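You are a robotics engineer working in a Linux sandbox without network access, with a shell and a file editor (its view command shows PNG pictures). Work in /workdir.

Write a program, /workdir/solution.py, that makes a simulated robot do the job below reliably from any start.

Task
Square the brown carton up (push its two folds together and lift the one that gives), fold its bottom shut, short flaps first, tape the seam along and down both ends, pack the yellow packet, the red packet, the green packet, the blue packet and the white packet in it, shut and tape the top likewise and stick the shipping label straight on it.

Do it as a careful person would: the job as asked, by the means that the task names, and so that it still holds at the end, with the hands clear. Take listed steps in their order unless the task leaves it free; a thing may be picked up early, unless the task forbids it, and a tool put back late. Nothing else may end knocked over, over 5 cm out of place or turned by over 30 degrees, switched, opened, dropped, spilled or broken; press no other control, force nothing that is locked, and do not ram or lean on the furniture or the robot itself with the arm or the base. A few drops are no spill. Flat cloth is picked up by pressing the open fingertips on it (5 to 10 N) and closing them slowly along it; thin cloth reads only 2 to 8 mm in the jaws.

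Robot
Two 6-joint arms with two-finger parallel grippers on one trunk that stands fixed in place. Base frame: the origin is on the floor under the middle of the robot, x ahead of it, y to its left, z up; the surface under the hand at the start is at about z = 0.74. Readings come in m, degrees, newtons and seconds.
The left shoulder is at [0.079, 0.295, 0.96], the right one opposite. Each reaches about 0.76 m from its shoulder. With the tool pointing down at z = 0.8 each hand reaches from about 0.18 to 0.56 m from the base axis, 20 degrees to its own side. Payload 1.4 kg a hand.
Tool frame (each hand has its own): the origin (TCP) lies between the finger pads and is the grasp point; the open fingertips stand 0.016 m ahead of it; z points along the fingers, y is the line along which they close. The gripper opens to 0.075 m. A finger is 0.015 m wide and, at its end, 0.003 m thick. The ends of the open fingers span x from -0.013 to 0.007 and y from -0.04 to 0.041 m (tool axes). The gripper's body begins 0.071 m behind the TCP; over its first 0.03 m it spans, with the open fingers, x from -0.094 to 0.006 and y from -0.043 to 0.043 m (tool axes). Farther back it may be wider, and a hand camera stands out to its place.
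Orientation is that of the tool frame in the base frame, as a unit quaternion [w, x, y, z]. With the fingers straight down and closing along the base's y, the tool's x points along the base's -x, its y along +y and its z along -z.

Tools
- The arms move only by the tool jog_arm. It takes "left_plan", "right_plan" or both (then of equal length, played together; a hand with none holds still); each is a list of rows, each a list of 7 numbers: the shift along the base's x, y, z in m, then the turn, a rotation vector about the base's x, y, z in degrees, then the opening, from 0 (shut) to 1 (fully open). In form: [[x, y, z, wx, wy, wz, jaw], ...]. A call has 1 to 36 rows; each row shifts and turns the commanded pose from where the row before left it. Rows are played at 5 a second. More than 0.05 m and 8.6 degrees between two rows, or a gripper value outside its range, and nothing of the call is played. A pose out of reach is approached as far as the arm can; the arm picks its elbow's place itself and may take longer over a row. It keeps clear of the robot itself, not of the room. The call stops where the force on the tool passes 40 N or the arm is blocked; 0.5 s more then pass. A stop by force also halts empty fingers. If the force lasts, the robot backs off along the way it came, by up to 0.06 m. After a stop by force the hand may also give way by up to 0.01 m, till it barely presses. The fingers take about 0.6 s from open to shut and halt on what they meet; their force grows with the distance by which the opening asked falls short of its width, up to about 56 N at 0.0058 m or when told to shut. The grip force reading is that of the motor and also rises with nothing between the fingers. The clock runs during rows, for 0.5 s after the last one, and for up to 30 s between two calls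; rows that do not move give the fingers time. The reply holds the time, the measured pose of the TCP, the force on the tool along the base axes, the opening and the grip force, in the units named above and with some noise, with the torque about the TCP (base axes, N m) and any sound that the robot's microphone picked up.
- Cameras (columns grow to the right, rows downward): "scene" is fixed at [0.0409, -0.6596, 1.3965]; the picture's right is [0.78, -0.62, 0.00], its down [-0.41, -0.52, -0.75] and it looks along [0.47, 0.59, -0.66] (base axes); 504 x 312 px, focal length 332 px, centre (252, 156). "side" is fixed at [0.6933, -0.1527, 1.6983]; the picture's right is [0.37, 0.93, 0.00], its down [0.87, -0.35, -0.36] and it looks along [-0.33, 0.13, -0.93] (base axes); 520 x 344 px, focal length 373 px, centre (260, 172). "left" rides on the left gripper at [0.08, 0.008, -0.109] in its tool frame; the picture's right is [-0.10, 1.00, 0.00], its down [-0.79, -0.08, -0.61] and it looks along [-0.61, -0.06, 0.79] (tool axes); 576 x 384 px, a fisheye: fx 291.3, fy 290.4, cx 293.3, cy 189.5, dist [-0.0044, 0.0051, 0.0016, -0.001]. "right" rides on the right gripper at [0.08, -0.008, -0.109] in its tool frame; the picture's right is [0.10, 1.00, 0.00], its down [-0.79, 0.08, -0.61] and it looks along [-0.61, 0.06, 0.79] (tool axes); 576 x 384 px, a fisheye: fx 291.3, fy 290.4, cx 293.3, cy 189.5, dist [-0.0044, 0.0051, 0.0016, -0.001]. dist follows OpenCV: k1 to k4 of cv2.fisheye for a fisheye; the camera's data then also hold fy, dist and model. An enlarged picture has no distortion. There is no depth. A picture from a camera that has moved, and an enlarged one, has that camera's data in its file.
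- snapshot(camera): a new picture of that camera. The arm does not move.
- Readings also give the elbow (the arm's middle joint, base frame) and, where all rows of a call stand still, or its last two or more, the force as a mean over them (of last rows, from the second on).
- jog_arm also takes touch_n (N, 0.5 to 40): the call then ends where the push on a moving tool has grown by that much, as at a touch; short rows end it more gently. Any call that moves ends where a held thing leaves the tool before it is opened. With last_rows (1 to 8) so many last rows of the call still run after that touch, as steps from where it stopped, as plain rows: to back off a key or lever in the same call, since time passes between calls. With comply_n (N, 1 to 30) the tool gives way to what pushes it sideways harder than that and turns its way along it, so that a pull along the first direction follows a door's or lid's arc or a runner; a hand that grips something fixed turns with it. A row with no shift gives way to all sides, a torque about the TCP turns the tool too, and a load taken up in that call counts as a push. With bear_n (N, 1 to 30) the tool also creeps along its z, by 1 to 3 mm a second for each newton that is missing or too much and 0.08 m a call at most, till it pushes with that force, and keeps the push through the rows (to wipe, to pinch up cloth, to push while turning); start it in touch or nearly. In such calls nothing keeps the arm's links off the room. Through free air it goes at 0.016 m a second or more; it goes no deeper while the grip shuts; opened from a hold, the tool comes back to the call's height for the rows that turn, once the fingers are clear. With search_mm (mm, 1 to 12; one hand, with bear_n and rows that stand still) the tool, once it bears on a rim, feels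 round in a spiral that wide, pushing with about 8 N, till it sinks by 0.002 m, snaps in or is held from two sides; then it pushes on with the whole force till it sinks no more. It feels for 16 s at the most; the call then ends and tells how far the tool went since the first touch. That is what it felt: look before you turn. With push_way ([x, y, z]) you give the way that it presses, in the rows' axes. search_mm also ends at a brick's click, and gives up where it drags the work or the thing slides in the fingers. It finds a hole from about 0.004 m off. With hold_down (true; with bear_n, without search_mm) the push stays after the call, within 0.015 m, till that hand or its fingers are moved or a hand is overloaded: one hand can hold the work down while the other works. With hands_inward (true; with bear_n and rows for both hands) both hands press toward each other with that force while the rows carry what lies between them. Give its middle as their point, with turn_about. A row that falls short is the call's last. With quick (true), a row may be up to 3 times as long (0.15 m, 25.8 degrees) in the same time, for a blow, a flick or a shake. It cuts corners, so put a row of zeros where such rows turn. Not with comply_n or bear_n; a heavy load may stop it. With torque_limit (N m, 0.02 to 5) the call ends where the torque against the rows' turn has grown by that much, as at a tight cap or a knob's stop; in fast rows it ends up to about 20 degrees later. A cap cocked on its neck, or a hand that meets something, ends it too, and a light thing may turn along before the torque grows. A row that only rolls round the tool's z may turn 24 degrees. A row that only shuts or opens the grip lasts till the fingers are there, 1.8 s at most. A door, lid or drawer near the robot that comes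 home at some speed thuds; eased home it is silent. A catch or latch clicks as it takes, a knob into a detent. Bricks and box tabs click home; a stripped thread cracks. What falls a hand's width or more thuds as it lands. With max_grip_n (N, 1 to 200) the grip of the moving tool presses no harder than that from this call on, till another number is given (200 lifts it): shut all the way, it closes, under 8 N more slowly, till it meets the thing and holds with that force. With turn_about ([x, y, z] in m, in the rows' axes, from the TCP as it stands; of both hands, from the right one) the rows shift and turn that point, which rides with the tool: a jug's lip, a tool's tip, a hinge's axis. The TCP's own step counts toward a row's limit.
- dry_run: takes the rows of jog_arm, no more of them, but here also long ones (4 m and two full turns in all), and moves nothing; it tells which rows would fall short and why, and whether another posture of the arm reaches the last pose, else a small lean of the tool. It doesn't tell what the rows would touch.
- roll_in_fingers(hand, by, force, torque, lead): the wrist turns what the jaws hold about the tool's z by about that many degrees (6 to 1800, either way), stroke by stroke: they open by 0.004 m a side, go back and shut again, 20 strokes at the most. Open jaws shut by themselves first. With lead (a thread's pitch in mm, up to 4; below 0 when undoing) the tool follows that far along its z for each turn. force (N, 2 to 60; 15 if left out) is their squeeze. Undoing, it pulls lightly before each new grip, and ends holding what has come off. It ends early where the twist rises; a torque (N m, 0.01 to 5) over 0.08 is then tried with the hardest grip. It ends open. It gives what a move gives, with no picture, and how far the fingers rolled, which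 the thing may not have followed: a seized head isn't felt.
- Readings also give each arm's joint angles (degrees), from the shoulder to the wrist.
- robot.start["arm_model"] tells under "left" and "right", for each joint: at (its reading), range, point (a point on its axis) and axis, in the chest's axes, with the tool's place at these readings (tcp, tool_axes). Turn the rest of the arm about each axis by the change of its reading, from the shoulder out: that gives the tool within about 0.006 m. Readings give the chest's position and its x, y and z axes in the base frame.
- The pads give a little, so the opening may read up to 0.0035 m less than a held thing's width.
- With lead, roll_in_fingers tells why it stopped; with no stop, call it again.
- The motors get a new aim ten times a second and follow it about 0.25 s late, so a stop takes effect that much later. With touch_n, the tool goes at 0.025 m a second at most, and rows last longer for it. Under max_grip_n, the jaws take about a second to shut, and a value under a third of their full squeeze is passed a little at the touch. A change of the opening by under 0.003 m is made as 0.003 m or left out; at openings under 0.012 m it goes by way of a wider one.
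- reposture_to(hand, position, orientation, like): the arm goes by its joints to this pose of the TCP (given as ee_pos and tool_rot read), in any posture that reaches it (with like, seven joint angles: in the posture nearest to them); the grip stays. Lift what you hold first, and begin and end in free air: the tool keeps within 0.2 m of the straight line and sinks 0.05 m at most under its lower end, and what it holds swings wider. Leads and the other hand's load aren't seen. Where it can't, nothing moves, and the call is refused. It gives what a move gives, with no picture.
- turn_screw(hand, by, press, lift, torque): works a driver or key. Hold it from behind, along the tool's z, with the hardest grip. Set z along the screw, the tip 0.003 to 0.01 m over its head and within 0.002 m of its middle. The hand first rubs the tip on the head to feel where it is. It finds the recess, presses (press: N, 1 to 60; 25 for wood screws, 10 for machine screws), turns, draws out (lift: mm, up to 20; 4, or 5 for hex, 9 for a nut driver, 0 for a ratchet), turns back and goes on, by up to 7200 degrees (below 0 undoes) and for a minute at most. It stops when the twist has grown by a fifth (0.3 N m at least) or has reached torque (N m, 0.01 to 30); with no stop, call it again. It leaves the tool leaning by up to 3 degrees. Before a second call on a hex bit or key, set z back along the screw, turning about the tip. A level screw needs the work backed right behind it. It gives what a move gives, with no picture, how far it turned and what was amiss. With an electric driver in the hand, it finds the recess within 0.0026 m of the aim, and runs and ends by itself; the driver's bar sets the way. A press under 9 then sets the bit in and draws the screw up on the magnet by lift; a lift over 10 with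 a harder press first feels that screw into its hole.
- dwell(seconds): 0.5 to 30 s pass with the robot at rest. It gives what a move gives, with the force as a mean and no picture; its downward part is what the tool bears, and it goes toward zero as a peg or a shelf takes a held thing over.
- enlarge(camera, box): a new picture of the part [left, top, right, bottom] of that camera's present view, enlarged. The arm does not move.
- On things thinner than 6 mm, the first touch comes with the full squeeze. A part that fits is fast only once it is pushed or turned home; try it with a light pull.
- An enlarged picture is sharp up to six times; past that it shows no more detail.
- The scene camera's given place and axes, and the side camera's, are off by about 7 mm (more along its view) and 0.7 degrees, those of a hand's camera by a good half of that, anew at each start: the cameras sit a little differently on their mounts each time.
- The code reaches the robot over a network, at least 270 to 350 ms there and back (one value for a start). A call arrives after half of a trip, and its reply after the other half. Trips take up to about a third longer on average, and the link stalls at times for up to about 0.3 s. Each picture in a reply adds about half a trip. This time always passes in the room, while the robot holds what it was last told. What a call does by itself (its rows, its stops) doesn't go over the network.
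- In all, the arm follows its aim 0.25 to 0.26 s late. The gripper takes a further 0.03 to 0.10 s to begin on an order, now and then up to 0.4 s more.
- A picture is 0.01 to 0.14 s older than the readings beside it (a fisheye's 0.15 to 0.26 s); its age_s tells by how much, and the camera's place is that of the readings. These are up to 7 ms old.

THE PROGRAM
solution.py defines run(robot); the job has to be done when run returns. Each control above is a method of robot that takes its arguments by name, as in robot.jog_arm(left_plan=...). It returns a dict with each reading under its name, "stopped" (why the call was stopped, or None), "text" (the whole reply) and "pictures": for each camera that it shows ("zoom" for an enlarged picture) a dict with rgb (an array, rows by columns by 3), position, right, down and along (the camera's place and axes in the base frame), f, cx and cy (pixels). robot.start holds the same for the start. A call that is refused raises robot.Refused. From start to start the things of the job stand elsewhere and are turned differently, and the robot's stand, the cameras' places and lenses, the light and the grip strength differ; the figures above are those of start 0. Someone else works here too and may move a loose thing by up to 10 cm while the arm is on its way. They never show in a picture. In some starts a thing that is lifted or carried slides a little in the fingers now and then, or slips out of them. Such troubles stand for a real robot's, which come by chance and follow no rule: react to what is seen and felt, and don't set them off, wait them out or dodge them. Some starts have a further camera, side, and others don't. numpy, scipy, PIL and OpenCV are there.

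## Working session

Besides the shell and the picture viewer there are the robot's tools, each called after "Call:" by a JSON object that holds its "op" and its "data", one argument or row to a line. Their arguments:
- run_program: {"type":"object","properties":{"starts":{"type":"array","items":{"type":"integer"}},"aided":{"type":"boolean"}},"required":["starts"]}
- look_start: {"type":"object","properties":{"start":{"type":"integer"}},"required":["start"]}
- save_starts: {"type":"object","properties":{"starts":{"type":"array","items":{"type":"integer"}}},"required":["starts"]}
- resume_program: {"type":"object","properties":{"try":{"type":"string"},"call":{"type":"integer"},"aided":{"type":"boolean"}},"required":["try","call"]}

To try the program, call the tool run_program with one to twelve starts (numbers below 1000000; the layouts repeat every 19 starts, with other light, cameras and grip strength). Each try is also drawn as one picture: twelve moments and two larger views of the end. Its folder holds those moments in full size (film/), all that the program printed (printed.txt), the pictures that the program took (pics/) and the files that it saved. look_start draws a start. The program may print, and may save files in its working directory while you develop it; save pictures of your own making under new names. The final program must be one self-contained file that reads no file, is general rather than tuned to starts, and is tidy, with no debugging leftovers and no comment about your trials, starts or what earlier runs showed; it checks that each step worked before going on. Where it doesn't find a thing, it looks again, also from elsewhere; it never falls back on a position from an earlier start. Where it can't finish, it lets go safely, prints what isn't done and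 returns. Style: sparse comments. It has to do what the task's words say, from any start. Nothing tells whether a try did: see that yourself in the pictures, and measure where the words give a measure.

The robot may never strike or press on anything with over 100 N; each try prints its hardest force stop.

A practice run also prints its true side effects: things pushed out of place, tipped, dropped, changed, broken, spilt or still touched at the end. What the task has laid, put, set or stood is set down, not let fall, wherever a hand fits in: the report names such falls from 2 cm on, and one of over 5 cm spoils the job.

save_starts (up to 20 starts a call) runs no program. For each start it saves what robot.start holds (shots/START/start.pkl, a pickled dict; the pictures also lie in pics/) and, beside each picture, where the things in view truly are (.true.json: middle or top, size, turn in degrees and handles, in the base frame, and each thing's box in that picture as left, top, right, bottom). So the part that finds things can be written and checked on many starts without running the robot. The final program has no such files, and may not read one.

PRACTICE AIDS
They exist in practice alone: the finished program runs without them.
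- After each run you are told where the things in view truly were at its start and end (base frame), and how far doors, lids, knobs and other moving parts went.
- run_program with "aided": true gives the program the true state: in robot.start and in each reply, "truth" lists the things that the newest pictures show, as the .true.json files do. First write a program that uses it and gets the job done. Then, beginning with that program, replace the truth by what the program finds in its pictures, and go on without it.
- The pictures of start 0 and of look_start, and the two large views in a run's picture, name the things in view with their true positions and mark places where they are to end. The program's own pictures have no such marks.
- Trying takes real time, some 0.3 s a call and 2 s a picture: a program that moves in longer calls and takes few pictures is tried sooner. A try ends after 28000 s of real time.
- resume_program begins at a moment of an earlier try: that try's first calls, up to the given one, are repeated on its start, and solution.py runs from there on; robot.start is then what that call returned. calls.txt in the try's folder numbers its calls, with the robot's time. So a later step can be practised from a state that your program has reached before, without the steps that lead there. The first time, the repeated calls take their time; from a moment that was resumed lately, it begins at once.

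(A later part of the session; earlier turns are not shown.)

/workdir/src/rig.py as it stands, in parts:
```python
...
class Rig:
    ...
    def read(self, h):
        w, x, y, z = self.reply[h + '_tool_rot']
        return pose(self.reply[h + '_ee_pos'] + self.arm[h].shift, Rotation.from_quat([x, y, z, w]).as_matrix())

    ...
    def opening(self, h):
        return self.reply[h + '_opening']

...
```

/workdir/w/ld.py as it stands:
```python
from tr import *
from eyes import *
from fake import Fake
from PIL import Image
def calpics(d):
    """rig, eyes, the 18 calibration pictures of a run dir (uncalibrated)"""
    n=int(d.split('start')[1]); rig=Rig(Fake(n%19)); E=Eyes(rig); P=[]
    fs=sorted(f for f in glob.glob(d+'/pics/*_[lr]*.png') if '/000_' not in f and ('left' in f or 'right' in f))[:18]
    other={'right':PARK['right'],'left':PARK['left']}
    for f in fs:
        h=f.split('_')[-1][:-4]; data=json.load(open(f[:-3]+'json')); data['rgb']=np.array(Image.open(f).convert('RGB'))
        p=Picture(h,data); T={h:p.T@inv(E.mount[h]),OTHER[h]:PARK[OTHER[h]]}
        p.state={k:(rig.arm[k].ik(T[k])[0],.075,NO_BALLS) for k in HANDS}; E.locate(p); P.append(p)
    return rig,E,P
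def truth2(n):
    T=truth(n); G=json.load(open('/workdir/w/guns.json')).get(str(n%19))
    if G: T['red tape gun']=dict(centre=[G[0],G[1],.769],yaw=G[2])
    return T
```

```bash
cd /workdir; wc -l src/*.py w/real.py w/sim.py; cat src/rig.py
```

```text
   162 src/arm.py
   367 src/carton.py
   214 src/eyes.py
   162 src/geo.py
   127 src/job.py
   241 src/rig.py
   212 src/room.py
   111 src/shapes.py
   149 src/sight.py
   371 src/things.py
    93 w/real.py
    42 w/sim.py
  2251 total
from arm import *

# ---------------------------------------------------------------- motion

NO_BALLS = np.zeros((0, 4))
PARK = {h: pose((0.27, -0.47 * SIDE[h], 1.0), DOWN) for h in HANDS}


class Press:
    """A tool pose at which a point (the fingertip if none is given) is to exert a force."""

    def __init__(self, T, force, point=None):
        self.T, self.force = T, force
        self.point = apply(T, FINGERTIP) if point is None else point


class Load:
    """What a hand carries, in its tool frame."""

    def __init__(self, balls=NO_BALLS, weight=0.0, middle=np.zeros(3)):
        self.balls, self.weight, self.middle = balls, weight, middle


class Rig:
    """Both arms. Poses given and returned are true ones; the joints' offsets are allowed for here."""

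    def __init__(self, robot):
        self.robot, self.reply = robot, robot.start
        self.arm = {h: Arm(h, self.reply['arm_model'][h], vec(*self.reply['chest position'])) for h in HANDS}
        self.sent = {h: self.read(h) for h in HANDS}
        self.unsure = {h: False for h in HANDS}
        self.jaw = {h: min(self.opening(h), STROKE) for h in HANDS}
        self.load = {h: Load() for h in HANDS}
        self.things = {}
        self.heard = []

    def call(self, name, **args):
        try:
            reply = getattr(self.robot, name)(**args)
        except self.robot.Refused as refusal:
            raise Trouble(f'{name} was refused: {refusal}') from None
        if 'left_ee_pos' in reply:
            self.reply = reply
        self.heard += re.findall(r'heard: (.*)', reply.get('text') or '')
        return reply

    def read(self, h):
        w, x, y, z = self.reply[h + '_tool_rot']
        return pose(self.reply[h + '_ee_pos'] + self.arm[h].shift, Rotation.from_quat([x, y, z, w]).as_matrix())

    def correct(self, h, offset, shift):
        arm = self.arm[h]
        self.sent[h] = shifted(self.sent[h], shift - arm.shift)
        arm.base, arm.offset, arm.shift = arm.base + shift - arm.shift, offset, shift

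    def joints(self, h):
        return self.arm[h].true(self.arm[h].ik(self.read(h))[0])

    def aimed(self, h):
        return self.arm[h].true(self.arm[h].ik(self.sent[h])[0])

    def tool(self, h):
        return self.arm[h].fk(self.joints(h))

    def opening(self, h):
        return self.reply[h + '_opening']

    def force(self, h):
        return vec(*self.reply[h + '_ft_force'])

    def lead(self, h, q):
        arm, load = self.arm[h], self.load[h]
        return arm.give(q, apply(arm.fk(q), load.middle), Z * load.weight) if load.weight else 0

    def command(self, h, goal):
        arm = self.arm[h]
        T = goal.T if isinstance(goal, Press) else goal
        q, margin = arm.ik(T)
        if margin < 1:
            near = arm.nearest(T, keep=1.5)
            q, margin = arm.ik(near)
            if margin < 0 or angle(T, near) > 20:
                raise Trouble(f'the {h} hand cannot reach {T[:3, 3].round(3)}')
        lead = self.lead(h, q) + (arm.give(q, goal.point, goal.force) if isinstance(goal, Press) else 0)
        return arm.fk(arm.motor(q, lead))

    def play(self, paths, jaw=None, step=0.03, turn=7.0, hold=0, **options):
        """Plays commanded poses, the same number for each hand; True if it ended at a touch."""
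        self.jaw.update({h: w for h, w in (jaw or {}).items() if w is not None})
        track = {h: [self.sent[h]] for h in paths}
        for ends in zip(*paths.values()):
            legs = [(h, track[h][-1], end) for h, end in zip(paths, ends)]
            n = max(max(norm((b - a)[:3, 3]) / step, angle(a, b) / turn, 1) for _, a, b in legs)
            n = math.ceil(n - 1e-6)
            for h, a, b in legs:
                track[h] += [blend(a, b, (k + 1) / n) for k in range(n)]
        for h in track:
            track[h] += track[h][-1:] * hold
        for first in range(0, len(next(iter(track.values()))) - 1, 36):
            plans = {}
            for h, poses in track.items():
                part = poses[first:first + 37]
                plans[h + '_plan'] = [[*map(float, (b - a)[:3, 3]), *map(float, np.degrees(logr(b[:3, :3] @ a[:3, :3].T))),
                                       float(min(1.0, self.jaw[h] / STROKE))] for a, b in zip(part, part[1:])]
                self.sent[h] = part[-1]
            reply = self.call('jog_arm', **plans, **options)
            short = re.search(r'.*out of reach.*', reply['text'])
            if reply['stopped'] or short:
                for h in track:
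                    self.sent[h], self.unsure[h] = self.read(h), True
                if 'touch_n' in options and not short and 'limit' not in reply['stopped']:
                    return True
                raise Trouble(reply['stopped'] or short.group())
        return False

    def move(self, h, goals, jaw=None, **options):
        goals = goals if isinstance(goals, list) else [goals]
        return self.play({h: [self.command(h, g) for g in goals]}, {h: jaw}, **options)

    def move_both(self, pairs, **options):
        return self.play({h: [self.command(h, pair[k]) for pair in pairs] for k, h in enumerate(HANDS)}, **options)

    def grip(self, h, jaw, force=None, hold=3):
        options = {} if force is None else {'max_grip_n': force}
        self.play({h: [self.sent[h]]}, {h: jaw}, hold=hold, **options)
        return self.opening(h)

    def settle(self, h, T, within=0.002):
        """Takes out what the soft joints trail; for free air."""
        now = self.tool(h)
        if norm((T - now)[:3, 3]) > within:
            self.play({h: [pose(self.sent[h][:3, 3] + 0.8 * (T - now)[:3, 3], self.sent[h][:3, :3])]})

    def boxes(self, ignore=()):
        return [box for name, boxes in self.things.items() if name not in ignore for box in boxes]

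    def clearance(self, h, q, jaw=None, ignore=(), other=True, load=None, floor=TABLE):
        """Clearance of the arm at joints q from the table, the things, the trunk and the other arm."""
        arm, load = self.arm[h], self.load[h].balls if load is None else load
        hull = arm.balls(q)
        fine = arm.balls(q, np.vstack([hand_balls(self.jaw[h] if jaw is None else jaw), load]))[..., 4:, :]
        room = np.minimum(box_gap(fine, self.boxes(ignore)), (fine[..., 2] - fine[..., 3]).min(-1) - floor)
        room = np.minimum(room, trunk_gap(np.concatenate([hull[..., 4:, :], fine[..., 11:, :]], -2)))
        room = np.minimum(room, gap(hull[..., :3, :], hull[..., 15:, :]) - 0.025)
        if other:
            o = OTHER[h]
            theirs = self.arm[o].balls(self.aimed(o), np.vstack([HULL_BALLS, self.load[o].balls]))
            room = np.minimum(room, gap(arm.balls(q, np.vstack([HULL_BALLS, load])), theirs) - 0.02)
        return room

    def ease(self, h, poses, jaw=STROKE, ignore=(), load=NO_BALLS, floor=TABLE - 0.03):
        """The least margin along a path, or along each of several: degrees at the joints, millimetres from things."""
        q, margin = self.arm[h].ik(np.array([g.T if isinstance(g, Press) else g for g in poses]))
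        ease = margin.min(-1, keepdims=True)
        within = ease[..., 0] > 0
        room = self.clearance(h, q[within], jaw, ignore, False, load, floor)
        ease[within] = np.minimum(ease[within], 1000 * room.min(-1, keepdims=True))
        return ease[..., 0]

    def route(self, h, a, b, margin, **what):
        """A list of postures from a to b with free straight joint moves between them, or None."""
        arm, ends = self.arm[h], np.array([a, b])
        at_ends = self.clearance(h, ends, **what)

        def free(p, q):
            path = np.linspace(p, q, int(np.abs(q - p).max() / 2.5) + 2)
            allowed = (at_ends - 0.002 + 0.0006 * np.abs(path[:, None] - ends).max(-1)).min(-1)
            return (self.clearance(h, path, **what) >= np.minimum(allowed, margin)).all()

        if free(a, b):
            return [a, b]
        rng = np.random.default_rng(0)
        away = [arm.nearest(shifted(backed(T, back), Z * up)) for T in arm.fk(ends)
                for back, up in ((0.04, 0), (0.1, 0), (0, 0.04), (0, 0.09), (0, 0.15), (0, 0.22), (0.05, 0.1))]
        away, reach = arm.ik(np.array(away))
        wild = a + rng.uniform(0, 1, (400, 1)) * (b - a) + rng.normal(0, 1, (400, 6)) * (20, 25, 25, 30, 25, 25)
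        wild = wild[(arm.margin(wild) > 6) & (wild[:, 2] > 35) & (np.abs(wild[:, 4] - 90) < 70)]
        wild = wild[(np.abs(arm.ik(arm.fk(wild))[0] - wild).max(-1) < 1) & (arm.fk(wild)[:, 2, 2] < 0)]
        nodes = np.vstack([ends, away[reach > 2], wild[self.clearance(h, wild, **what) > margin + 0.01][:70]])
        cost = norm((nodes[:, None] - nodes) * (1.5, 1.5, 1, 0.7, 0.7, 0.4)) + 8
        known = set()
        for _ in range(400):
            before = dijkstra(cost, directed=False, indices=1, return_predecessors=True)[1]
            if before[0] < 0:
                break
            chain = [0]
            while chain[-1] != 1:
                chain.append(before[chain[-1]])
            for i, j in zip(chain, chain[1:]):
                if (i, j) not in known and not free(nodes[i], nodes[j]):
                    cost[i, j] = cost[j, i] = 0
                    break
                known.add((i, j))
            else:
                return list(nodes[chain])
        return None

    def travel(self, h, goal, jaw=None, ignore=(), step=0.045, hold=0):
        """Goes round everything to a pose or a posture."""
        arm = self.arm[h]
        if goal.shape == (4, 4):
            goal, margin = arm.ik(arm.nearest(goal, keep=2))
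            if margin < 0:
                raise Trouble(f'the {h} hand cannot get there')
        what = dict(jaw=self.opening(h) if jaw is None else jaw, ignore=ignore)
        for margin in (0.025, 0.01, 0.002):
            route = self.route(h, self.joints(h), goal, margin, **what)
            if route:
                break
        else:
            raise Trouble(f'no free way for the {h} hand')
        poses = [self.sent[h]] * 2 * (what['jaw'] < self.opening(h) - 0.01)
        for p, q in zip(route, route[1:]):
            line = np.linspace(p, q, 60)
            line = arm.fk(arm.motor(line, self.lead(h, line)))
            last = line[0]
            for T, after in zip(line[1:], line[2:]):
                if norm((after - last)[:3, 3]) > step or angle(after, last) > 8:
                    poses.append(T)
                    last = T
            poses.append(line[-1])
        self.play({h: poses}, {h: jaw}, step=0.049, turn=8.5, hold=hold)
        if self.unsure[h]:
            x, y, z, w = map(float, Rotation.from_matrix(self.sent[h][:3, :3]).as_quat())
            self.call('reposture_to', hand=h, position=[*map(float, self.sent[h][:3, 3] - arm.shift)],
                      orientation=[w, x, y, z], like=[*map(float, self.reply[h + '_joint angles'])])
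            self.unsure[h] = False

    def travel_both(self, pair, jaws=(None, None), ignore=()):
        goals, jaws = dict(zip(HANDS, pair)), dict(zip(HANDS, jaws))
        postures = {h: self.arm[h].ik(goals[h])[0] for h in HANDS}
        apart = {h: gap(self.arm[h].balls(postures[h]), self.arm[OTHER[h]].balls(self.aimed(OTHER[h]))) for h in HANDS}
        first = max(HANDS, key=apart.get)
        if apart[first] < 0.04:
            self.park(OTHER[first])
        for h in (first, OTHER[first]):
            self.travel(h, goals[h], jaws[h], ignore)

    def park(self, h, jaw=None):
        if norm((self.tool(h) - PARK[h])[:3, 3]) > 0.03:
            self.travel(h, PARK[h], jaw)
```

```bash
cd /workdir; cat w/real.py; cat w/sim.py; cat solution.py
```

```text
"""dev harness: runs the job's steps on the simulator, logs belief against truth, saves states for resume"""
from hz import *
import job as jobm, room as roomm, traceback
from job import *
S=os.getcwd().split('start')[-1]
PARTS=lambda J:dict(job=J,rig=J.rig,room=J.room,eyes=J.room.eyes,carton=J.carton,packets=J.packets,tape=J.tape,label=J.label)
REFS=('robot','rig','room','eyes','packets','tape','label')
def dump(J): return {k:{a:b for a,b in o.__dict__.items() if a not in REFS and not(k=='job' and a=='carton') and not callable(b)} for k,o in PARTS(J).items()}
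def restore(J,D):
    for k,o in PARTS(J).items(): o.__dict__.update(D[k])
def fresh(r,since=8): return {k:t for k,t in r.truth.items() if t['at']>=r.time-since}
def cartonerr(r,c,since=8):
    T=fresh(r,since); P=c.plates().mean(1)[::3]; d=[]; s=''
    for k,t in T.items():
        if k=='brown carton' or (k.startswith('brown carton') and k.endswith('wall')):
            e=P-vec(*t['centre']); d.append(e[norm(e).argmin()])
    if d: s+='err%s'%(1000*np.mean(d,0)).round().astype(int)
    if 'brown carton' in T: s+=' dyaw%.1f tilt%s'%(wrap(c.yaw-T['brown carton']['yaw'],180),T['brown carton'].get('tilt'))
    return s+' '+' '.join('%s=%d'%(k[13:].replace(' flap','').replace(' bottom','B').replace(' top','T').replace(' wall','W').replace('ight','').replace('eft','').replace('ront','').replace('ack',''),round(t['now'])) for k,t in sorted(T.items()) if k.startswith('brown carton ') and 'now' in t and abs(t['now'])>2)
def cs(c): return '(%.3f %.3f %.0f sh%.0f %s%s e%.0f n%.0f f%.0f)'%(c.x,c.y,c.yaw,c.shear,'S' if c.standing else 'L','F' if c.floored else '',c.ends,c.near,c.far)
NAMES={'gun':'red tape gun','label':'shipping label',**{c:c+' packet' for c in COLOURS}}
def thingerr(r,name,T,since=8):
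    t=fresh(r,since).get(NAMES[name])
    return 'err%s dyaw%.1f'%((1000*(T[:3,3]-vec(*t['centre']))).round().astype(int),wrap(heading(T[:,0])-t['yaw'],180))+(' tilt%s'%t['tilt'] if t.get('tilt') else '') if t else 'no truth'
def overlay(p,shape):
    im=p.rgb.copy(); im[p.hidden]=im[p.hidden]//2
    for _,polys in shape:
        for q in polys: cv2.polylines(im,[np.rint(np.clip(p.project(q),-3000,3000)*16).astype(np.int32)],True,(0,255,0),1,cv2.LINE_AA,4)
    return im[...,::-1]
def bare(pics):
    import copy; out=[copy.copy(p) for p in pics]
    for p in out: p.colours=None
    return out
def spy(J,r):
    R=J.room; fc=R.fit_carton; po=R.pick_out
    def fit_carton(pictures,guesses,*a,**k):
        t0=time.process_time(); ok=fc(pictures,guesses,*a,**k); c=R.carton
        print('  #%d fit %s q%.2f'%(r.n,ok,R.quality),cs(c),cartonerr(r,c,60 if len(pictures)>4 else 12),'cpu%.1f'%(time.process_time()-t0))
        cv2.imwrite('fit%d.jpg'%r.n,np.hstack([overlay(p,c.shape()) for p in pictures[-3:]]))
        pickle.dump((bare(pictures),guesses,a,k,dump(J),fresh(r,12)),open('fit%d.pkl'%r.n,'wb'))
        return ok
    def pick_out(name,pictures,*a,**k):
        ok=po(name,pictures,*a,**k)
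        print('  #%d see %s %s'%(r.n,name,ok),R.where[name][:2,3].round(3) if ok else '',thingerr(r,name,R.where[name],90 if len(pictures)>4 else 8) if ok else '')
        if len(pictures)<5: pickle.dump((bare(pictures),name,a,k,dump(J),fresh(r,12)),open('see%d.pkl'%r.n,'wb'))
        return ok
    R.fit_carton,R.pick_out=fit_carton,pick_out
def glance(r,tag):
    ims=[snap(r,c).rgb for c in r.cams]; cv2.imwrite('step_%s.jpg'%tag,np.hstack([i[:312] for i in ims])[...,::-1])
def begin(robot,limit=3000):
    r=Shim(robot,limit); os.makedirs('/workdir/states/'+S,exist_ok=True)
    if 'arm_model' in r.start and r.time<1: r.first=dict(r.start); J=Job(r); k=0
    else:
        if 'time_s' not in r.start: raise SystemExit('no time in start')
        k,r.n,r.first,D=pickle.load(open('/workdir/states/%s/%.1f.pkl'%(S,r.time),'rb')); r.start=r.first; J=Job(r); restore(J,D)
    r.cams=[c for c in('side','scene') if c in r.first['pictures']]
    spy(J,r); return r,J,k
def mark(r,J,k,tag=''):
    J.rig.call('dwell',seconds=.5)
    pickle.dump((k,r.n,r.first,dump(J)),open('/workdir/states/%s/%.1f.pkl'%(S,r.time),'wb')); print('== step %d %s call %d t%.0f'%(k,tag,r.n,r.time))
def go(robot,upto=99,tries=1,hook=None):
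    r,J,k0=begin(robot)
    if hook: hook(r,J)
    steps=J.steps()
    for k in range(k0,min(upto+1,len(steps))):
        what,step,*a=steps[k]
        if k>k0: mark(r,J,k,what)
        ok=False
        for _ in range(tries):
            try: step(*a); ok=True; break
            except Trouble as e:
                print('!! TROUBLE',what,':',e,[l.name+':%d'%l.lineno for l in traceback.extract_tb(e.__traceback__)[1:]],'call',r.n); glance(r,'trouble%d'%r.n)
                for h in HANDS: show(J.rig,h)
                if tries>1:
                    try: J.recover()
                    except Trouble as e: print('!! in recover',e)
        glance(r,k)
        if J.room.carton and k>2: print('   now',cs(J.room.carton),cartonerr(r,J.room.carton,3))
        if k==0 and ok: R=J.room; print('   edge %.3f right %.3f wood %.3f leaflet'%(R.edge,R.right_edge,R.wood),J.rig.things['leaflet'][0].T[:2,3].round(2),'agree',R.eyes.agreeing.astype(int)); pickle.dump(dump(J),open('/workdir/states/survey%d.pkl'%(int(S)%19),'wb'))
        if not ok: print('STOPPED at step',k); return r,J
    mark(r,J,k+1,'end'); return r,J
def chatty(r,J,truth=True):
    p=J.rig.play
    def play(paths,*a,**k):
        try: return p(paths,*a,**k)
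        finally:
            s=''
            for h in paths:
                T=J.rig.tool(h); e=(J.rig.read(h)-J.rig.sent[h])[:3,3]*1000
                s+=' %s%s e%s %.0f° F%s'%(h[0],apply(T,FINGERTIP).round(3),e.round().astype(int),angle(J.rig.read(h),J.rig.sent[h]),J.rig.force(h).round().astype(int))
            if truth and (len(paths)>1 or truth>1): snap(r,r.cams[0]); s+=' '+' '.join(x for x in cartonerr(r,J.room.carton,.1).split() if '=' in x or 'tilt' in x)
            print('    #%d'%r.n,s)
    J.rig.play=play
"""kinematic rehearsal of the whole job: beliefs are truth"""
from ld import *
import job, room, carton, things, geo, rig as rigm
from job import *
def gunof(n):
    T=truth2(n)
    if 'red tape gun' in T: t=T['red tape gun']; return placed(*t['centre'],t['yaw'])
    c=T['brown carton']; p=apply(placed(*c['centre'],c['yaw']),vec(.29,0,0)); return placed(p[0]-.02,p[1]-.085,.769,4)
EDGE={4:.312,18:.316,3:.264,5:.264,10:.264}
def setup(n):
    f=Fake(n); J=Job(f); R=J.room; T=truth2(n); r=J.rig
    R.edge=EDGE.get(n,.16); R.put('gun',gunof(n)); R.right_edge=R.where['gun'][1,3]-.12; R.wood=T['shipping label']['centre'][1]+.13
    for c in COLOURS: t=T[c+' packet']; R.put(c,placed(*t['centre'],t['yaw']))
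    t=T['shipping label']; R.put('label',placed(*t['centre'],t['yaw']))
    t=T['brown carton']; p=apply(placed(*t['centre'],t['yaw']),X*.0855); R.put_carton(Carton(p[0],p[1],t['yaw'],shear=87))
    r.things['leaflet']=[Box(placed(max(R.edge+.44,T['white packet']['centre'][0]+.08),-.17,TABLE,0)@pose((0.1,0,0.15),rot(Y,12)),(0.12,0.44,0.33))]; del r.things['unexplored']
    R.again=R.pick_out=lambda *a:True; R.fit_carton=lambda p,g,*a:R.put_carton(g[0]) or True; R.eyes.take=lambda h:type('P',(),dict(T=r.tool(h)@R.eyes.mount[h]))
    r.grip0=r.grip
    def grip(h,jaw,force=None,hold=3):
        if jaw==0 and force: jaw={8:.05,200:.022}.get(force,.003)
        r.grip0(h,jaw,force,hold); return jaw
    r.grip=grip
    return f,J
def wrapfits():
    f0=carton.first_that_fits
    def f1(options,ease,enough,what):
        o=f0(options,ease,enough,what); e=ease(o)
        if e<enough: LOG.append('%s %.0f'%(what[:12],e))
        return o
    carton.first_that_fits=things.first_that_fits=f1
LOG=[]
if __name__=='__main__':
  import traceback; wrapfits()
  for n in map(int,sys.argv[1:]):
    f,J=setup(n); LOG.clear(); t0=time.process_time(); ts=[]
    for o,name in((J.packets,'pick'),(J.carton,'slide')):
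        def w(*a,g=getattr(o,name),name=name): LOG.append(a[0][0]+a[1][0].upper() if name=='pick' else 'slide(%.2f %.2f %.0f)'%(a[0].x,a[0].y,a[0].yaw)); return g(*a)
        setattr(o,name,w)
    for k,(what,step,*a) in enumerate(J.steps()[1:]):
        try: step(*a); ts.append(round(f.t)); LOG.append('|')
        except Trouble as e: print(n,'FAIL',what,':',e,[l.name+':%d'%l.lineno for l in traceback.extract_tb(e.__traceback__)[1:]]); break
    print(n,' '.join(LOG),'t',ts[-1:], 'cpu %.0f'%(time.process_time()-t0),flush=True)
import sys; sys.path.insert(0,'/workdir/w')
import real
def run(robot): real.go(robot,17,tries=3,hook=real.chatty)
```

```bash
cd /workdir; python3 - <<'E'
s=open('src/rig.py').read()
s=s.replace("poses = [self.sent[h]] * 2 * (what['jaw'] < self.opening(h) - 0.01)","poses = [self.sent[h]] * (2 if what['jaw'] < self.opening(h) - 0.01 else 0)")
open('src/rig.py','w').write(s)
E
cat src/carton.py src/job.py
```

```text
from room import *

# ---------------------------------------------------------------- working the carton
# In the carton's frame x runs along the seam to the right, y away from the robot.

def first_that_fits(options, ease, enough, what):
    """The first option with enough ease, else the easiest one."""
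    tried = []
    for option in options:
        tried.append((ease(option), option))
        if tried[-1][0] >= enough:
            return option
    best, option = max(tried, key=lambda t: t[0], default=(-1, None))
    require(best > 1, f'there is no room to {what}')
    return option


def leaning(tilt, lean=0, camera=-Y):
    """Fingers down, tilted toward +x and leaned toward +y."""
    return rot(X, lean) @ tool(-Z + X * tan(tilt), camera)


class Squaring:
    """One hand's poses at its fold of the lying carton; s runs from the left fold toward the right one."""

    def __init__(self, h, carton, across, lean):
        self.frame = carton.at(TABLE) @ pose((-0.1325 - 0.0855 * sin(carton.shear), across, 0))
        self.left, self.lean, self.opened = h == 'left', lean, 90 - carton.shear
        self.slide = 0.012 + 0.085 * sin(max(carton.shear, 0)) ** 2

    def pose(self, s, z, tilt):
        lean = self.lean * (min(1, (80 - tilt) / 60) if self.lean > 0 else max(0, tilt - 20) / 46)
        return self.frame @ tip(vec(s, 0, z), rot(Y, -tilt) @ leaning(0, lean))

    def beside(self, z):
        if self.left:
            return self.pose(0, z, 25)
        return self.pose(0.268 + 0.17 * cos(self.opened), z + max(0.17 * sin(self.opened) - 0.012, 0), 10 * (self.opened < 20))

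    def pushing(self, up, force):
        """Both fingers lean left, to meet the lower wall at the left fold and the upper one at the right: else the carton locks."""
        if self.left:
            return Press(self.pose(0, 0, 25), self.frame[:3, 0] * 0.8 * force - Z * 4)
        return Press(self.pose(0.243 + 0.17 * cos(up), 0.001 + 0.168 * sin(up), np.interp(up, (20, 60), (10, 0))), -self.frame[:3, 0] * force)

    def bending(self, up, force=0, out=0.0):
        s, inward = np.interp(up, (60, 85), (0.008, self.slide)), self.frame[:3, :3] @ vec(1, 0, 0.3)
        if self.left:
            return Press(self.pose(s, 0.025, np.interp(up, (60, 85, 130), (30, 50, 66))), inward * force)
        foot, length = s + 0.247 + (0.007 - 0.025 * cos(up)) / sin(up), np.interp(up, (60, 90), (0.165, 0.145))
        return Press(self.pose(foot + length * cos(up) + out, length * sin(up), 0), -inward * force)

    def leaving(self):
        if self.left:
            return [self.bending(125).T, self.bending(110).T, self.pose(self.slide - 0.045, 0.06, 50)]
        return [self.bending(100).T, self.bending(85, 0, 0.02).T, shifted(self.bending(85, 0, 0.09).T, Z * 0.03)]

    def path(self):
        work = [self.pushing(up, 0) for up in (0, 30, 60) if up > self.opened - 8] + [self.bending(up) for up in (60, 85, 100, 120, 135)]
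        return [self.beside(0.07), self.beside(0), *(press.T for press in work), *self.leaving()]


def raising(carton, spot):
    """The left hand's way in to the upper flap of the lying carton, and from there till it stands on the spot."""
    start, end = apply(carton.at(TABLE), Y * carton.deep), apply(spot.at(TABLE), -Y * HALF_SHORT)
    hinge = vec(0, -carton.deep - HALF_HIGH, 0.175)
    hold = hinge + (-0.045, -0.068, 0)
    pinch = pose(hold, tool(level(30), level(120)))

    def tipped(up):
        k = up / 90
        return placed(*(start + k * (end - start)), carton.yaw + k * k * (spot.yaw - carton.yaw)) @ pose(R=rot(X, -up))

    entry = tipped(0) @ about(hold, X, -12) @ pinch
    lift = [tipped(up) @ about(hinge, X, up / 6 - 15) @ pinch for up in range(0, 91, 5)]
    return [backed(entry, 0.09), entry], lift


def clasp(carton, h, style, out=0.0, up=0.0):
    """A hand at an end wall: the left with shut fingers, the right with two points."""
    frame = carton.at(TABLE + up + (carton.deep + 0.004 if carton.standing else 0.08))
    if h == 'left':
        return frame @ tip(-X * (0.124 + out), leaning(35 - style[0], style[1]))
    R = leaning(style[0] - 8, style[1] / 2, -X)
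    return frame @ pose(X * (0.121 + out) - R @ vec(0.006, 0, 0.016), R)


def flipping(carton, h):
    """Presses of one pad on an end wall: the way in, the lift and swing over the far flap, and the way out."""
    s, frame = SIDE[h], carton.at(0)

    def pad(point, lean, out=0.0, force=0.0):
        R, spot = leaning(-30 * s, lean), point + s * X * (HALF_LONG + out)
        T = pose(spot - 0.014 * R[:, 2] - 0.0375 * s * np.sign(R[0, 1]) * R[:, 1], R)
        return Press(frame @ T, frame[:3, :3] @ vec(-s, 0, 0.1) * force, apply(frame, spot))

    low, high = vec(0, -0.074, TABLE + 0.144), vec(0, -0.074, TABLE + 0.23)
    swing = [vec(0, -0.074 + 0.217 * sin(a), TABLE + 0.002 + 0.217 * cos(a)) for a in np.linspace(5, 42, 9)]
    return ([pad(low + (0, -0.02, 0.05), 45, 0.035), pad(low, 45, 0.02), pad(low, 45, 0.004)],
            [pad(low + k * (high - low), 45 - 20 * k, 0, 5) for k in np.linspace(0, 1, 11)] + [pad(p, 25, 0, 5) for p in swing],
            [pad(swing[-1], 25, 0.004), pad(swing[-1] + Z * 0.005, 25, 0.025), pad(swing[-1] + Z * 0.06, 25, 0.035)])


def corner(carton, side, up, back=0.0):
    """The left hand at the left corner of the near (-1) or far (1) flap."""
    hinge = vec(0, side * 0.0865, -0.002)
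    R = leaning(62 if side < 0 else 46, 0, -X)
    return backed(carton.rim() @ about(hinge, X, side * up) @ pose(hinge + (-0.097, 0, 0.062), R), back)


def between(a, b, s):
    return replace(a, x=a.x + s * (b.x - a.x), y=a.y + s * (b.y - a.y), yaw=a.yaw + s * (b.yaw - a.yaw))


def apart(a, b):
    return math.hypot(a.x - b.x, a.y - b.y) + 0.002 * abs(a.yaw - b.yaw)


class CartonWork:
    def __init__(self, rig, room):
        self.rig, self.room = rig, room

    def squaring(self, h, ignore=()):
        """The way of squaring that suits this hand."""
        ways = [Squaring(h, self.room.carton, across, lean) for lean in (0, 8, -8, 15, -15, 22, 30) for across in (0.03, 0.005, -0.02)]
        return first_that_fits(ways, lambda way: self.rig.ease(h, way.path(), 0, ('carton', *ignore)), 7, 'square the carton')

    def fingertips(self):
        """From the left fingertip to the right one: along the carton and up."""
        left, right = (apply(self.rig.tool(h), FINGERTIP) for h in HANDS)
        return ((right - left) @ self.room.carton.at(0)[:3, :3])[::2]

    def push_open(self, ways):
        """Pushes the folds together and lifts the right one as it gives."""
        rig, opened = self.rig, ways[0].opened
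        rig.move_both([[way.beside(-0.003) for way in ways]], step=0.004, hold=1)
        require(apply(rig.tool('left'), FINGERTIP)[2] < TABLE + 0.005, 'a fingertip came down on the carton')

        def push(*stages, **options):
            rig.move_both([[way.pushing(*stage) for way in ways] for stage in stages], **options)

        for force in (13, 17, 21) if opened < 8 else (8,):
            push((opened - 3, 0), (opened - 3, 5), (opened + 6, 6), (opened + 6, force), step=0.005, hold=2)
            push(*zip(np.linspace(opened + 9, 62, 9), np.linspace(force - 2, 4, 9)), step=0.008, hold=1)
            if norm(self.fingertips()) < 0.375:
                return
            push((30, 8), (10, 7), (1, 7), step=0.012)
        raise Trouble('the carton does not give')

    def bend_over(self, ways, start):
        """Card springs back, so the walls are pushed well past square."""
        rig, ups = self.rig, [up for up in (60, 70, 85, 100, 110, 120, 135) if up > start - 10]
        rig.move_both([[way.bending(up, 3 + up / 60) for way in ways] for up in ups], step=0.01, hold=1)
        for force in (7, 9, 11):
            if self.fingertips().sum() > 0.257:
                rig.move_both([[way.bending(135, force) for way in ways]], step=0.006, hold=1)

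    def square(self):
        rig, room = self.rig, self.room
        for turn in range(5):
            front = room.carton.at(0) @ pose(-X * 0.0855 * sin(room.carton.shear))
            room.guesses = [replace(room.carton, shear=shear, **dict(zip('xy', apply(front, X * 0.0855 * sin(shear)))))
                            for shear in (room.carton.shear, FLAT_SHEAR, 70, 45, 20, 0)]
            carton = room.see_carton(HANDS, ['shear'])
            if carton.shear < 5 + 2 * turn:
                return
            ways = [self.squaring(h) for h in HANDS]
            rig.travel_both([way.beside(0.07) for way in ways], (0, 0))
            rig.move_both([[way.beside(0.012) for way in ways]], step=0.015)
            if ways[0].opened < 55:
                self.push_open(ways)
            self.bend_over(ways, ways[0].opened)
            rig.move_both([[way.bending(up, 1) for way in ways] for up in (120, 100, 85)], step=0.014)
            self.bend_over(ways, 95)
            rig.move_both(list(zip(*(way.leaving() for way in ways))), step=0.012)
            x, y, _ = apply(ways[0].frame, X * (ways[0].slide + 0.14) - Y * 0.03)
            room.put_carton(replace(carton, x=x, y=y, shear=0))
        raise Trouble('the carton does not stay square')

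    def has_room(self, carton):
        points = np.vstack(carton.shape()[0][1])
        return (carton.x > self.room.edge + 0.075
                and min(box.distance(points).min() for box in self.rig.boxes(['carton'])) > 0.012)

    def clasping(self, h, course):
        styles = [(tilt, lean) for lean in (0, 12, 24) for tilt in (0, 8, 16, 24)]
        return first_that_fits(styles, lambda style: self.rig.ease(
            h, [clasp(course[0], h, style, 0.034, 0.05)] + [clasp(c, h, style) for c in course], STROKE * (h == 'right'), ['carton']),
            6, 'slide the carton')

    def slide(self, target):
        rig, carton = self.rig, self.room.carton
        course = [between(carton, target, s) for s in np.linspace(0, 1, 12)]
        style = {h: self.clasping(h, course) for h in HANDS}

        def both(c, *more):
            return [clasp(c, h, style[h], *more) for h in HANDS]

        rig.travel_both(both(carton, 0.034, 0.05), (0, STROKE))
        rig.move_both([both(carton, 0.029), both(carton, 0.014)])
        rig.move_both([both(carton)], step=0.008)
        self.room.put_carton(target)
        rig.move_both([both(c) for c in course], step=0.015, hold=1)
        rig.move_both([both(target, 0.029), both(target, 0.034, 0.04)], step=0.02)

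    def place_for(self, ease, wish, yaws, what):
        """Slides the carton, if need be, to where ease(carton) is ample; as near to the wish as can be."""
        for turn in range(3):
            carton = self.room.carton
            if ease(carton) > 5 - 1.5 * turn:
                return carton
            places = [replace(carton, x=x, y=y, yaw=yaw) for x, y, yaw in
                      grid(np.arange(0.33, 0.5, 0.015), np.arange(-0.28, -0.09, 0.02), yaws)]
            places.sort(key=lambda c: apart(c, wish))
            self.slide(first_that_fits(places[:250], lambda c: ease(c) if self.has_room(c) else -1, 11, what))
            self.room.see_carton()
        require(ease(self.room.carton) > 1, f'the carton is in no place to {what}')
        return self.room.carton

    def stand_up(self, spot):
        rig, room = self.rig, self.room

        def ease(carton):
            if apart(carton, replace(spot, yaw=carton.yaw)) > 0.14:
                return -1
            entry, lift = raising(carton, spot)
            return rig.ease('left', entry + lift[::3], 0.04, ['carton'])

        for _ in range(4):
            if room.carton.standing:
                return
            carton = self.place_for(ease, room.carton, range(-100, -49, 10), 'stand it up')
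            entry, lift = raising(carton, spot)
            rig.park('right')
            rig.travel('left', entry[0], 0.042)
            rig.move('left', entry[1], step=0.015)
            room.guesses = [replace(carton, x=spot.x, y=spot.y, yaw=spot.yaw, standing=True)]
            room.guesses += [between(carton, spot, s) for s in (0, 0.5, 1)]
            if rig.grip('left', 0, 25, hold=6) > 0.0012:
                rig.move('left', lift, step=0.015, hold=1)
                room.put_carton(room.guesses[0])
            rig.grip('left', 0.034, hold=4)
            T = rig.tool('left')
            rig.move('left', rig.arm['left'].nearest(shifted(backed(T, 0.04), Z * 0.05 * room.carton.standing)), step=0.012)
            room.see_carton(HANDS, ['shear'] * (not carton.floored))
        raise Trouble('the carton does not stand')

    def flip(self, spot):
        """Lays the carton over, away from the robot, so that its open end faces the robot."""
        rig, room = self.rig, self.room

        def laid(carton):
            x, y, _ = apply(carton.at(0), Y * 0.08)
            return Carton(x, y, carton.yaw, floored=True)

        def ease(carton):
            if abs(carton.yaw + 78) > 16 or not self.has_room(laid(carton)):
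                return -1
            return min(rig.ease(h, sum(flipping(carton, h), [])[::2], STROKE, ['carton']) for h in HANDS)

        for _ in range(4):
            if room.carton.floored:
                return
            carton = self.place_for(ease, replace(spot, yaw=-75), (-70, -75, -80), 'turn it over')
            way_in, swing, way_out = (list(zip(*part)) for part in zip(*(flipping(carton, h) for h in HANDS)))
            rig.travel_both([press.T for press in way_in[0]], (STROKE, STROKE))
            rig.move_both(way_in[1:], step=0.012)
            rig.move_both(swing[:1], step=0.006, turn=3, hold=1)
            room.guesses = [laid(carton), carton]
            rig.move_both(swing[1:], step=0.012, turn=4, hold=1)
            rig.move_both(way_out, step=0.012)
            room.put_carton(laid(carton))
            room.see_carton()
        raise Trouble('the carton does not turn over')

    def finger(self, h, a, w, z, tilt, lean, camera=-X):
        T = self.room.carton.rim() @ tip(vec(a, w, z - 0.002), leaning(tilt, lean, camera))
        return self.rig.arm[h].nearest(T, keep=7)

    def corner(self, *where):
        return corner(self.room.carton, *where)

    def ease(self, carton):
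        return self.rig.ease('left', [corner(carton, *where) for where in ((-1, 0), (-1, 41, 0.06), (-1, 73), (1, 74))], 0.04, ['carton'])

    def fold_ends(self):
        rig, most = self.rig, 106 if self.room.carton.floored else 120

        def both(a, z, tilt):
            return [self.finger(h, SIDE[h] * a, -0.025, z, -SIDE[h] * tilt, 15 * (h == 'right'), -Y) for h in HANDS]

        rig.travel_both(both(0.165, 0.07, 25), (0, 0))
        rig.move_both([both(0.143, 0.063, 30)] + [both(0.126 - 0.06 * sin(up), 0.06 * cos(up), 30 - up / 8)
                                                    for up in np.linspace(0, most, 9)], step=0.01)
        rig.move_both([both(0.075, 0.03, 20), both(0.09, 0.11, 25)], step=0.02)
        self.room.put_carton(replace(self.room.carton, ends=0.54 * most))

    def pinch_corner(self, side, up):
        rig = self.rig
        rig.move('left', [self.corner(side, up, 0.02), self.corner(side, up)], step=0.015)
        require(rig.grip('left', 0, 15, hold=5) > 0.0012, 'the fingers missed the flap')

    def fold_near(self):
        """The right hand keeps the short flaps down while the left folds the near flap over them."""
        rig, start = self.rig, self.room.carton.near

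        def holder(a, w, z, tilt=35, lean=25):
            return self.finger('right', a, w, z, -tilt, lean)

        rig.travel_both((self.corner(-1, start, 0.07), holder(0.03, 0, 0.12, 25, 30)), (0.042, 0))
        rig.move('right', [holder(-0.06, 0.03, 0.11, 30, 30), holder(-0.06, 0.035, 0.04), holder(-0.06, 0.035, -0.012)], step=0.015)
        self.pinch_corner(-1, start)
        rig.move('left', [self.corner(-1, up) for up in np.linspace(start, 45, 4)], turn=5)
        rig.move_both([(self.corner(-1, 55), holder(-0.055, 0.045, 0.01)), (self.corner(-1, 65), holder(-0.04, 0.045, 0.05)),
                       (self.corner(-1, 73), holder(0.06, 0, 0.1, 25, 30))])
        self.release_corner(-1)
        self.room.put_carton(replace(self.room.carton, near=41, ends=90))

    def fold_far(self):
        rig, start = self.rig, self.room.carton.far
        rig.travel('left', self.corner(1, start, 0.07), 0.042)
        self.pinch_corner(1, start)
        rig.move('left', [self.corner(1, up) for up in np.linspace(start, 74, 6)], turn=5)
        self.release_corner(1)
        self.room.put_carton(replace(self.room.carton, far=41))

    def release_corner(self, side):
        rig = self.rig
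        rig.move('left', [self.corner(side, 58), self.corner(side, 41)], turn=5)
        rig.grip('left', 0.042)
        rig.move('left', self.corner(side, 41, 0.06))

    def crease(self, side):
        """Presses a long flap right down, so that it springs back less."""
        rig, name = self.rig, 'near' if side < 0 else 'far'
        arc = [self.finger('right', 0.03, side * (0.0865 - 0.058 * sin(up)), 0.058 * cos(up), -12, 12 - side * 8) for up in range(24, 105, 10)]
        rig.travel('right', shifted(arc[0], Z * 0.04), 0)
        rig.move('right', arc + arc[-3:0:-2] + [shifted(arc[1], Z * 0.045)], step=0.012)
        self.room.put_carton(replace(self.room.carton, **{name: 51}))

    def fold_flaps(self):
        room = self.room
        if room.carton.near < 30:
            self.fold_ends()
            room.see_carton(HANDS, ['ends'])
            self.fold_near()
            require(room.see_carton(HANDS, ['near']).near > 30, 'the near flap does not stay folded')
        if room.carton.far < 30:
            self.fold_far()
            require(room.see_carton(HANDS, ['far']).far > 30, 'the far flap does not stay folded')
        for side, up in ((-1, room.carton.near), (1, room.carton.far)):
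            if up < 47:
                self.crease(side)
        room.see_carton(HANDS, ['near', 'far'])
        require(min(room.carton.near, room.carton.far) > 43, 'a long flap springs back too far')

    def hold_flaps(self):
        """The left hand's open fingers keep both long flaps shut."""
        rig, room = self.rig, self.room
        above, down = (self.finger('left', -0.085, 0, z, 28, 0) for z in (0.075, 0.005))
        rig.travel('left', above, STROKE)
        rig.settle('left', above)
        rig.move('left', [blend(above, down, 0.35), Press(down, -Z * 14)], step=0.01, hold=1)
        room.put_carton(replace(room.carton, near=90, far=90))
        tips = apply(inv(room.carton.rim()) @ rig.tool('left'), FINGERTIP + np.outer((-1, 1), Y * STROKE / 2))
        require(np.abs(tips[:, 2] - 0.003).max() < 0.007, 'the flaps are not flat under the fingers')
        room.see_carton(['right'], pictures=[room.eyes.take('left')])
from things import *

# ---------------------------------------------------------------- the job


class Job:
    def __init__(self, robot):
        self.rig = Rig(robot)
        self.room = Room(self.rig)
        self.carton, self.packets, self.tape, self.label = (
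            work(self.rig, self.room) for work in (CartonWork, PacketWork, TapeWork, LabelWork))
        self.spot = None

    def steps(self):
        packing = [(f'packing the {colour} packet', self.pack, colour) for colour in COLOURS]
        return [('looking round', self.look_round), ('laying the tape gun ready', self.ready_gun), ('making room', self.make_room),
                ('squaring the carton', self.carton.square), ('standing it up', self.stand_up),
                ('folding the bottom', self.fold), ('taping the bottom', self.seal),
                ('turning it over', self.flip), ('standing it on its bottom', self.stand_up), *packing,
                ('folding the top', self.fold), ('taping the top', self.seal),
                ('sticking the label on', self.label.stick), ('putting the tape gun back', self.tape.turn_back)]

    def look_round(self):
        room = self.room
        pictures = room.tour()
        room.eyes.calibrate(pictures)
        room.survey(pictures)

    def hand_sweep(self, h, ignore):
        path = np.array(self.carton.squaring(h, ignore).path())
        return self.rig.arm[h].balls(self.rig.arm[h].ik(path)[0], hand_balls(0)).reshape(-1, 4)

    def ready_gun(self):
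        self.rig.park('left')
        self.tape.turn_ready(self.hand_sweep('right', ['gun', *COLOURS]))

    def make_room(self):
        room = self.room
        y = np.clip(apply(room.where['gun'], ROLL)[1] + 0.25, -0.175, -0.15)
        self.spot = Carton(np.interp(room.edge, (0.15, 0.31), (0.39, 0.42)), y, -41, standing=True)
        sweep = self.hand_sweep('left', COLOURS)
        sweep = sweep[sweep[:, 2] - sweep[:, 3] < TABLE + 0.06]

        def in_the_way(places, size):
            rim = apply(places, traced(rectangle(-0.5, 0.5, -0.5, 0.5, 0.5), 4) * size)
            under_hand = gap(np.concatenate([rim, 0 * rim[..., :1]], -1), sweep) < 0.012
            return under_hand | ((rim[..., 1] < y + 0.175) & (rim[..., 0] < self.spot.x + 0.23)).any(-1)

        self.packets.clear_away(in_the_way)

    def stand_up(self):
        self.carton.stand_up(self.spot)

    def flip(self):
        self.spot = replace(self.spot, x=0.42)
        self.carton.flip(self.spot)

    def fold(self):
        def ease(carton):
            return min(self.tape.ease(carton), self.carton.ease(carton)) if apart(carton, self.spot) < 0.06 else -1

        self.carton.place_for(ease, self.spot, (-35, -40, -45), 'tape it')
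        self.carton.fold_flaps()

    def seal(self):
        room, tape = self.room, self.tape
        gun = room.where['gun']
        if tape.reach(gun, TAPING) < 3 or box_gap(carried(gun, GUN_BALLS), room.carton.boxes()) < 0.06:
            tape.bring(tape.rest)
        if min(room.carton.near, room.carton.far) < 44 or apart(room.carton, self.spot) > 0.05:
            self.fold()
        self.carton.hold_flaps()
        tape.tape()
        room.see_carton()

    def pack(self, colour):
        self.packets.pack(colour)

    def let_go(self):
        """Draws the hands back from what they touch and sets down what they carry."""
        rig, room = self.rig, self.room
        if room.carton and room.carton.standing and room.carton.near > 80:
            room.guesses = [replace(room.carton, near=51, far=51), room.carton]
            rig.things['carton'] = room.carton.boxes() + room.guesses[0].boxes()
        for h in HANDS:
            if not rig.load[h].weight:
                if rig.jaw[h] == 0 and rig.opening(h) > 0.0012:
                    rig.grip(h, min(rig.opening(h) + 0.03, STROKE))
                rig.load[h] = Load()
                rig.move(h, rig.arm[h].nearest(shifted(backed(rig.tool(h), 0.035), Z * 0.05)), step=0.015)
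        if self.packets.held:
            self.packets.free_hand()
        if self.tape.grasp is not None:
            self.tape.free_hand()

    def recover(self):
        room = self.room
        self.let_go()
        if room.carton and self.spot:
            guess = (room.guesses or [room.carton])[0]
            room.see_carton(HANDS, ['shear'] * (not guess.floored and guess.ends < 30) + ['near', 'far'] * (guess.ends > 30))
        for name in sorted(room.missing):
            room.hunt(name)

    def attempt(self, what, step, *args):
        for _ in range(4):
            try:
                step(*args)
                return True
            except Trouble as trouble:
                print(f'{what}: {trouble}')
            try:
                self.recover()
            except Trouble as trouble:
                print(f'after {what}: {trouble}')
        return False


def run(robot):
    job = Job(robot)
    steps = job.steps()
    for k, step in enumerate(steps):
        if not job.attempt(*step):
            print('Not done:', ', '.join(what for what, *_ in steps[k:]))
            break
    for h in HANDS:
        job.attempt('clearing the hands', job.rig.park, h)
```

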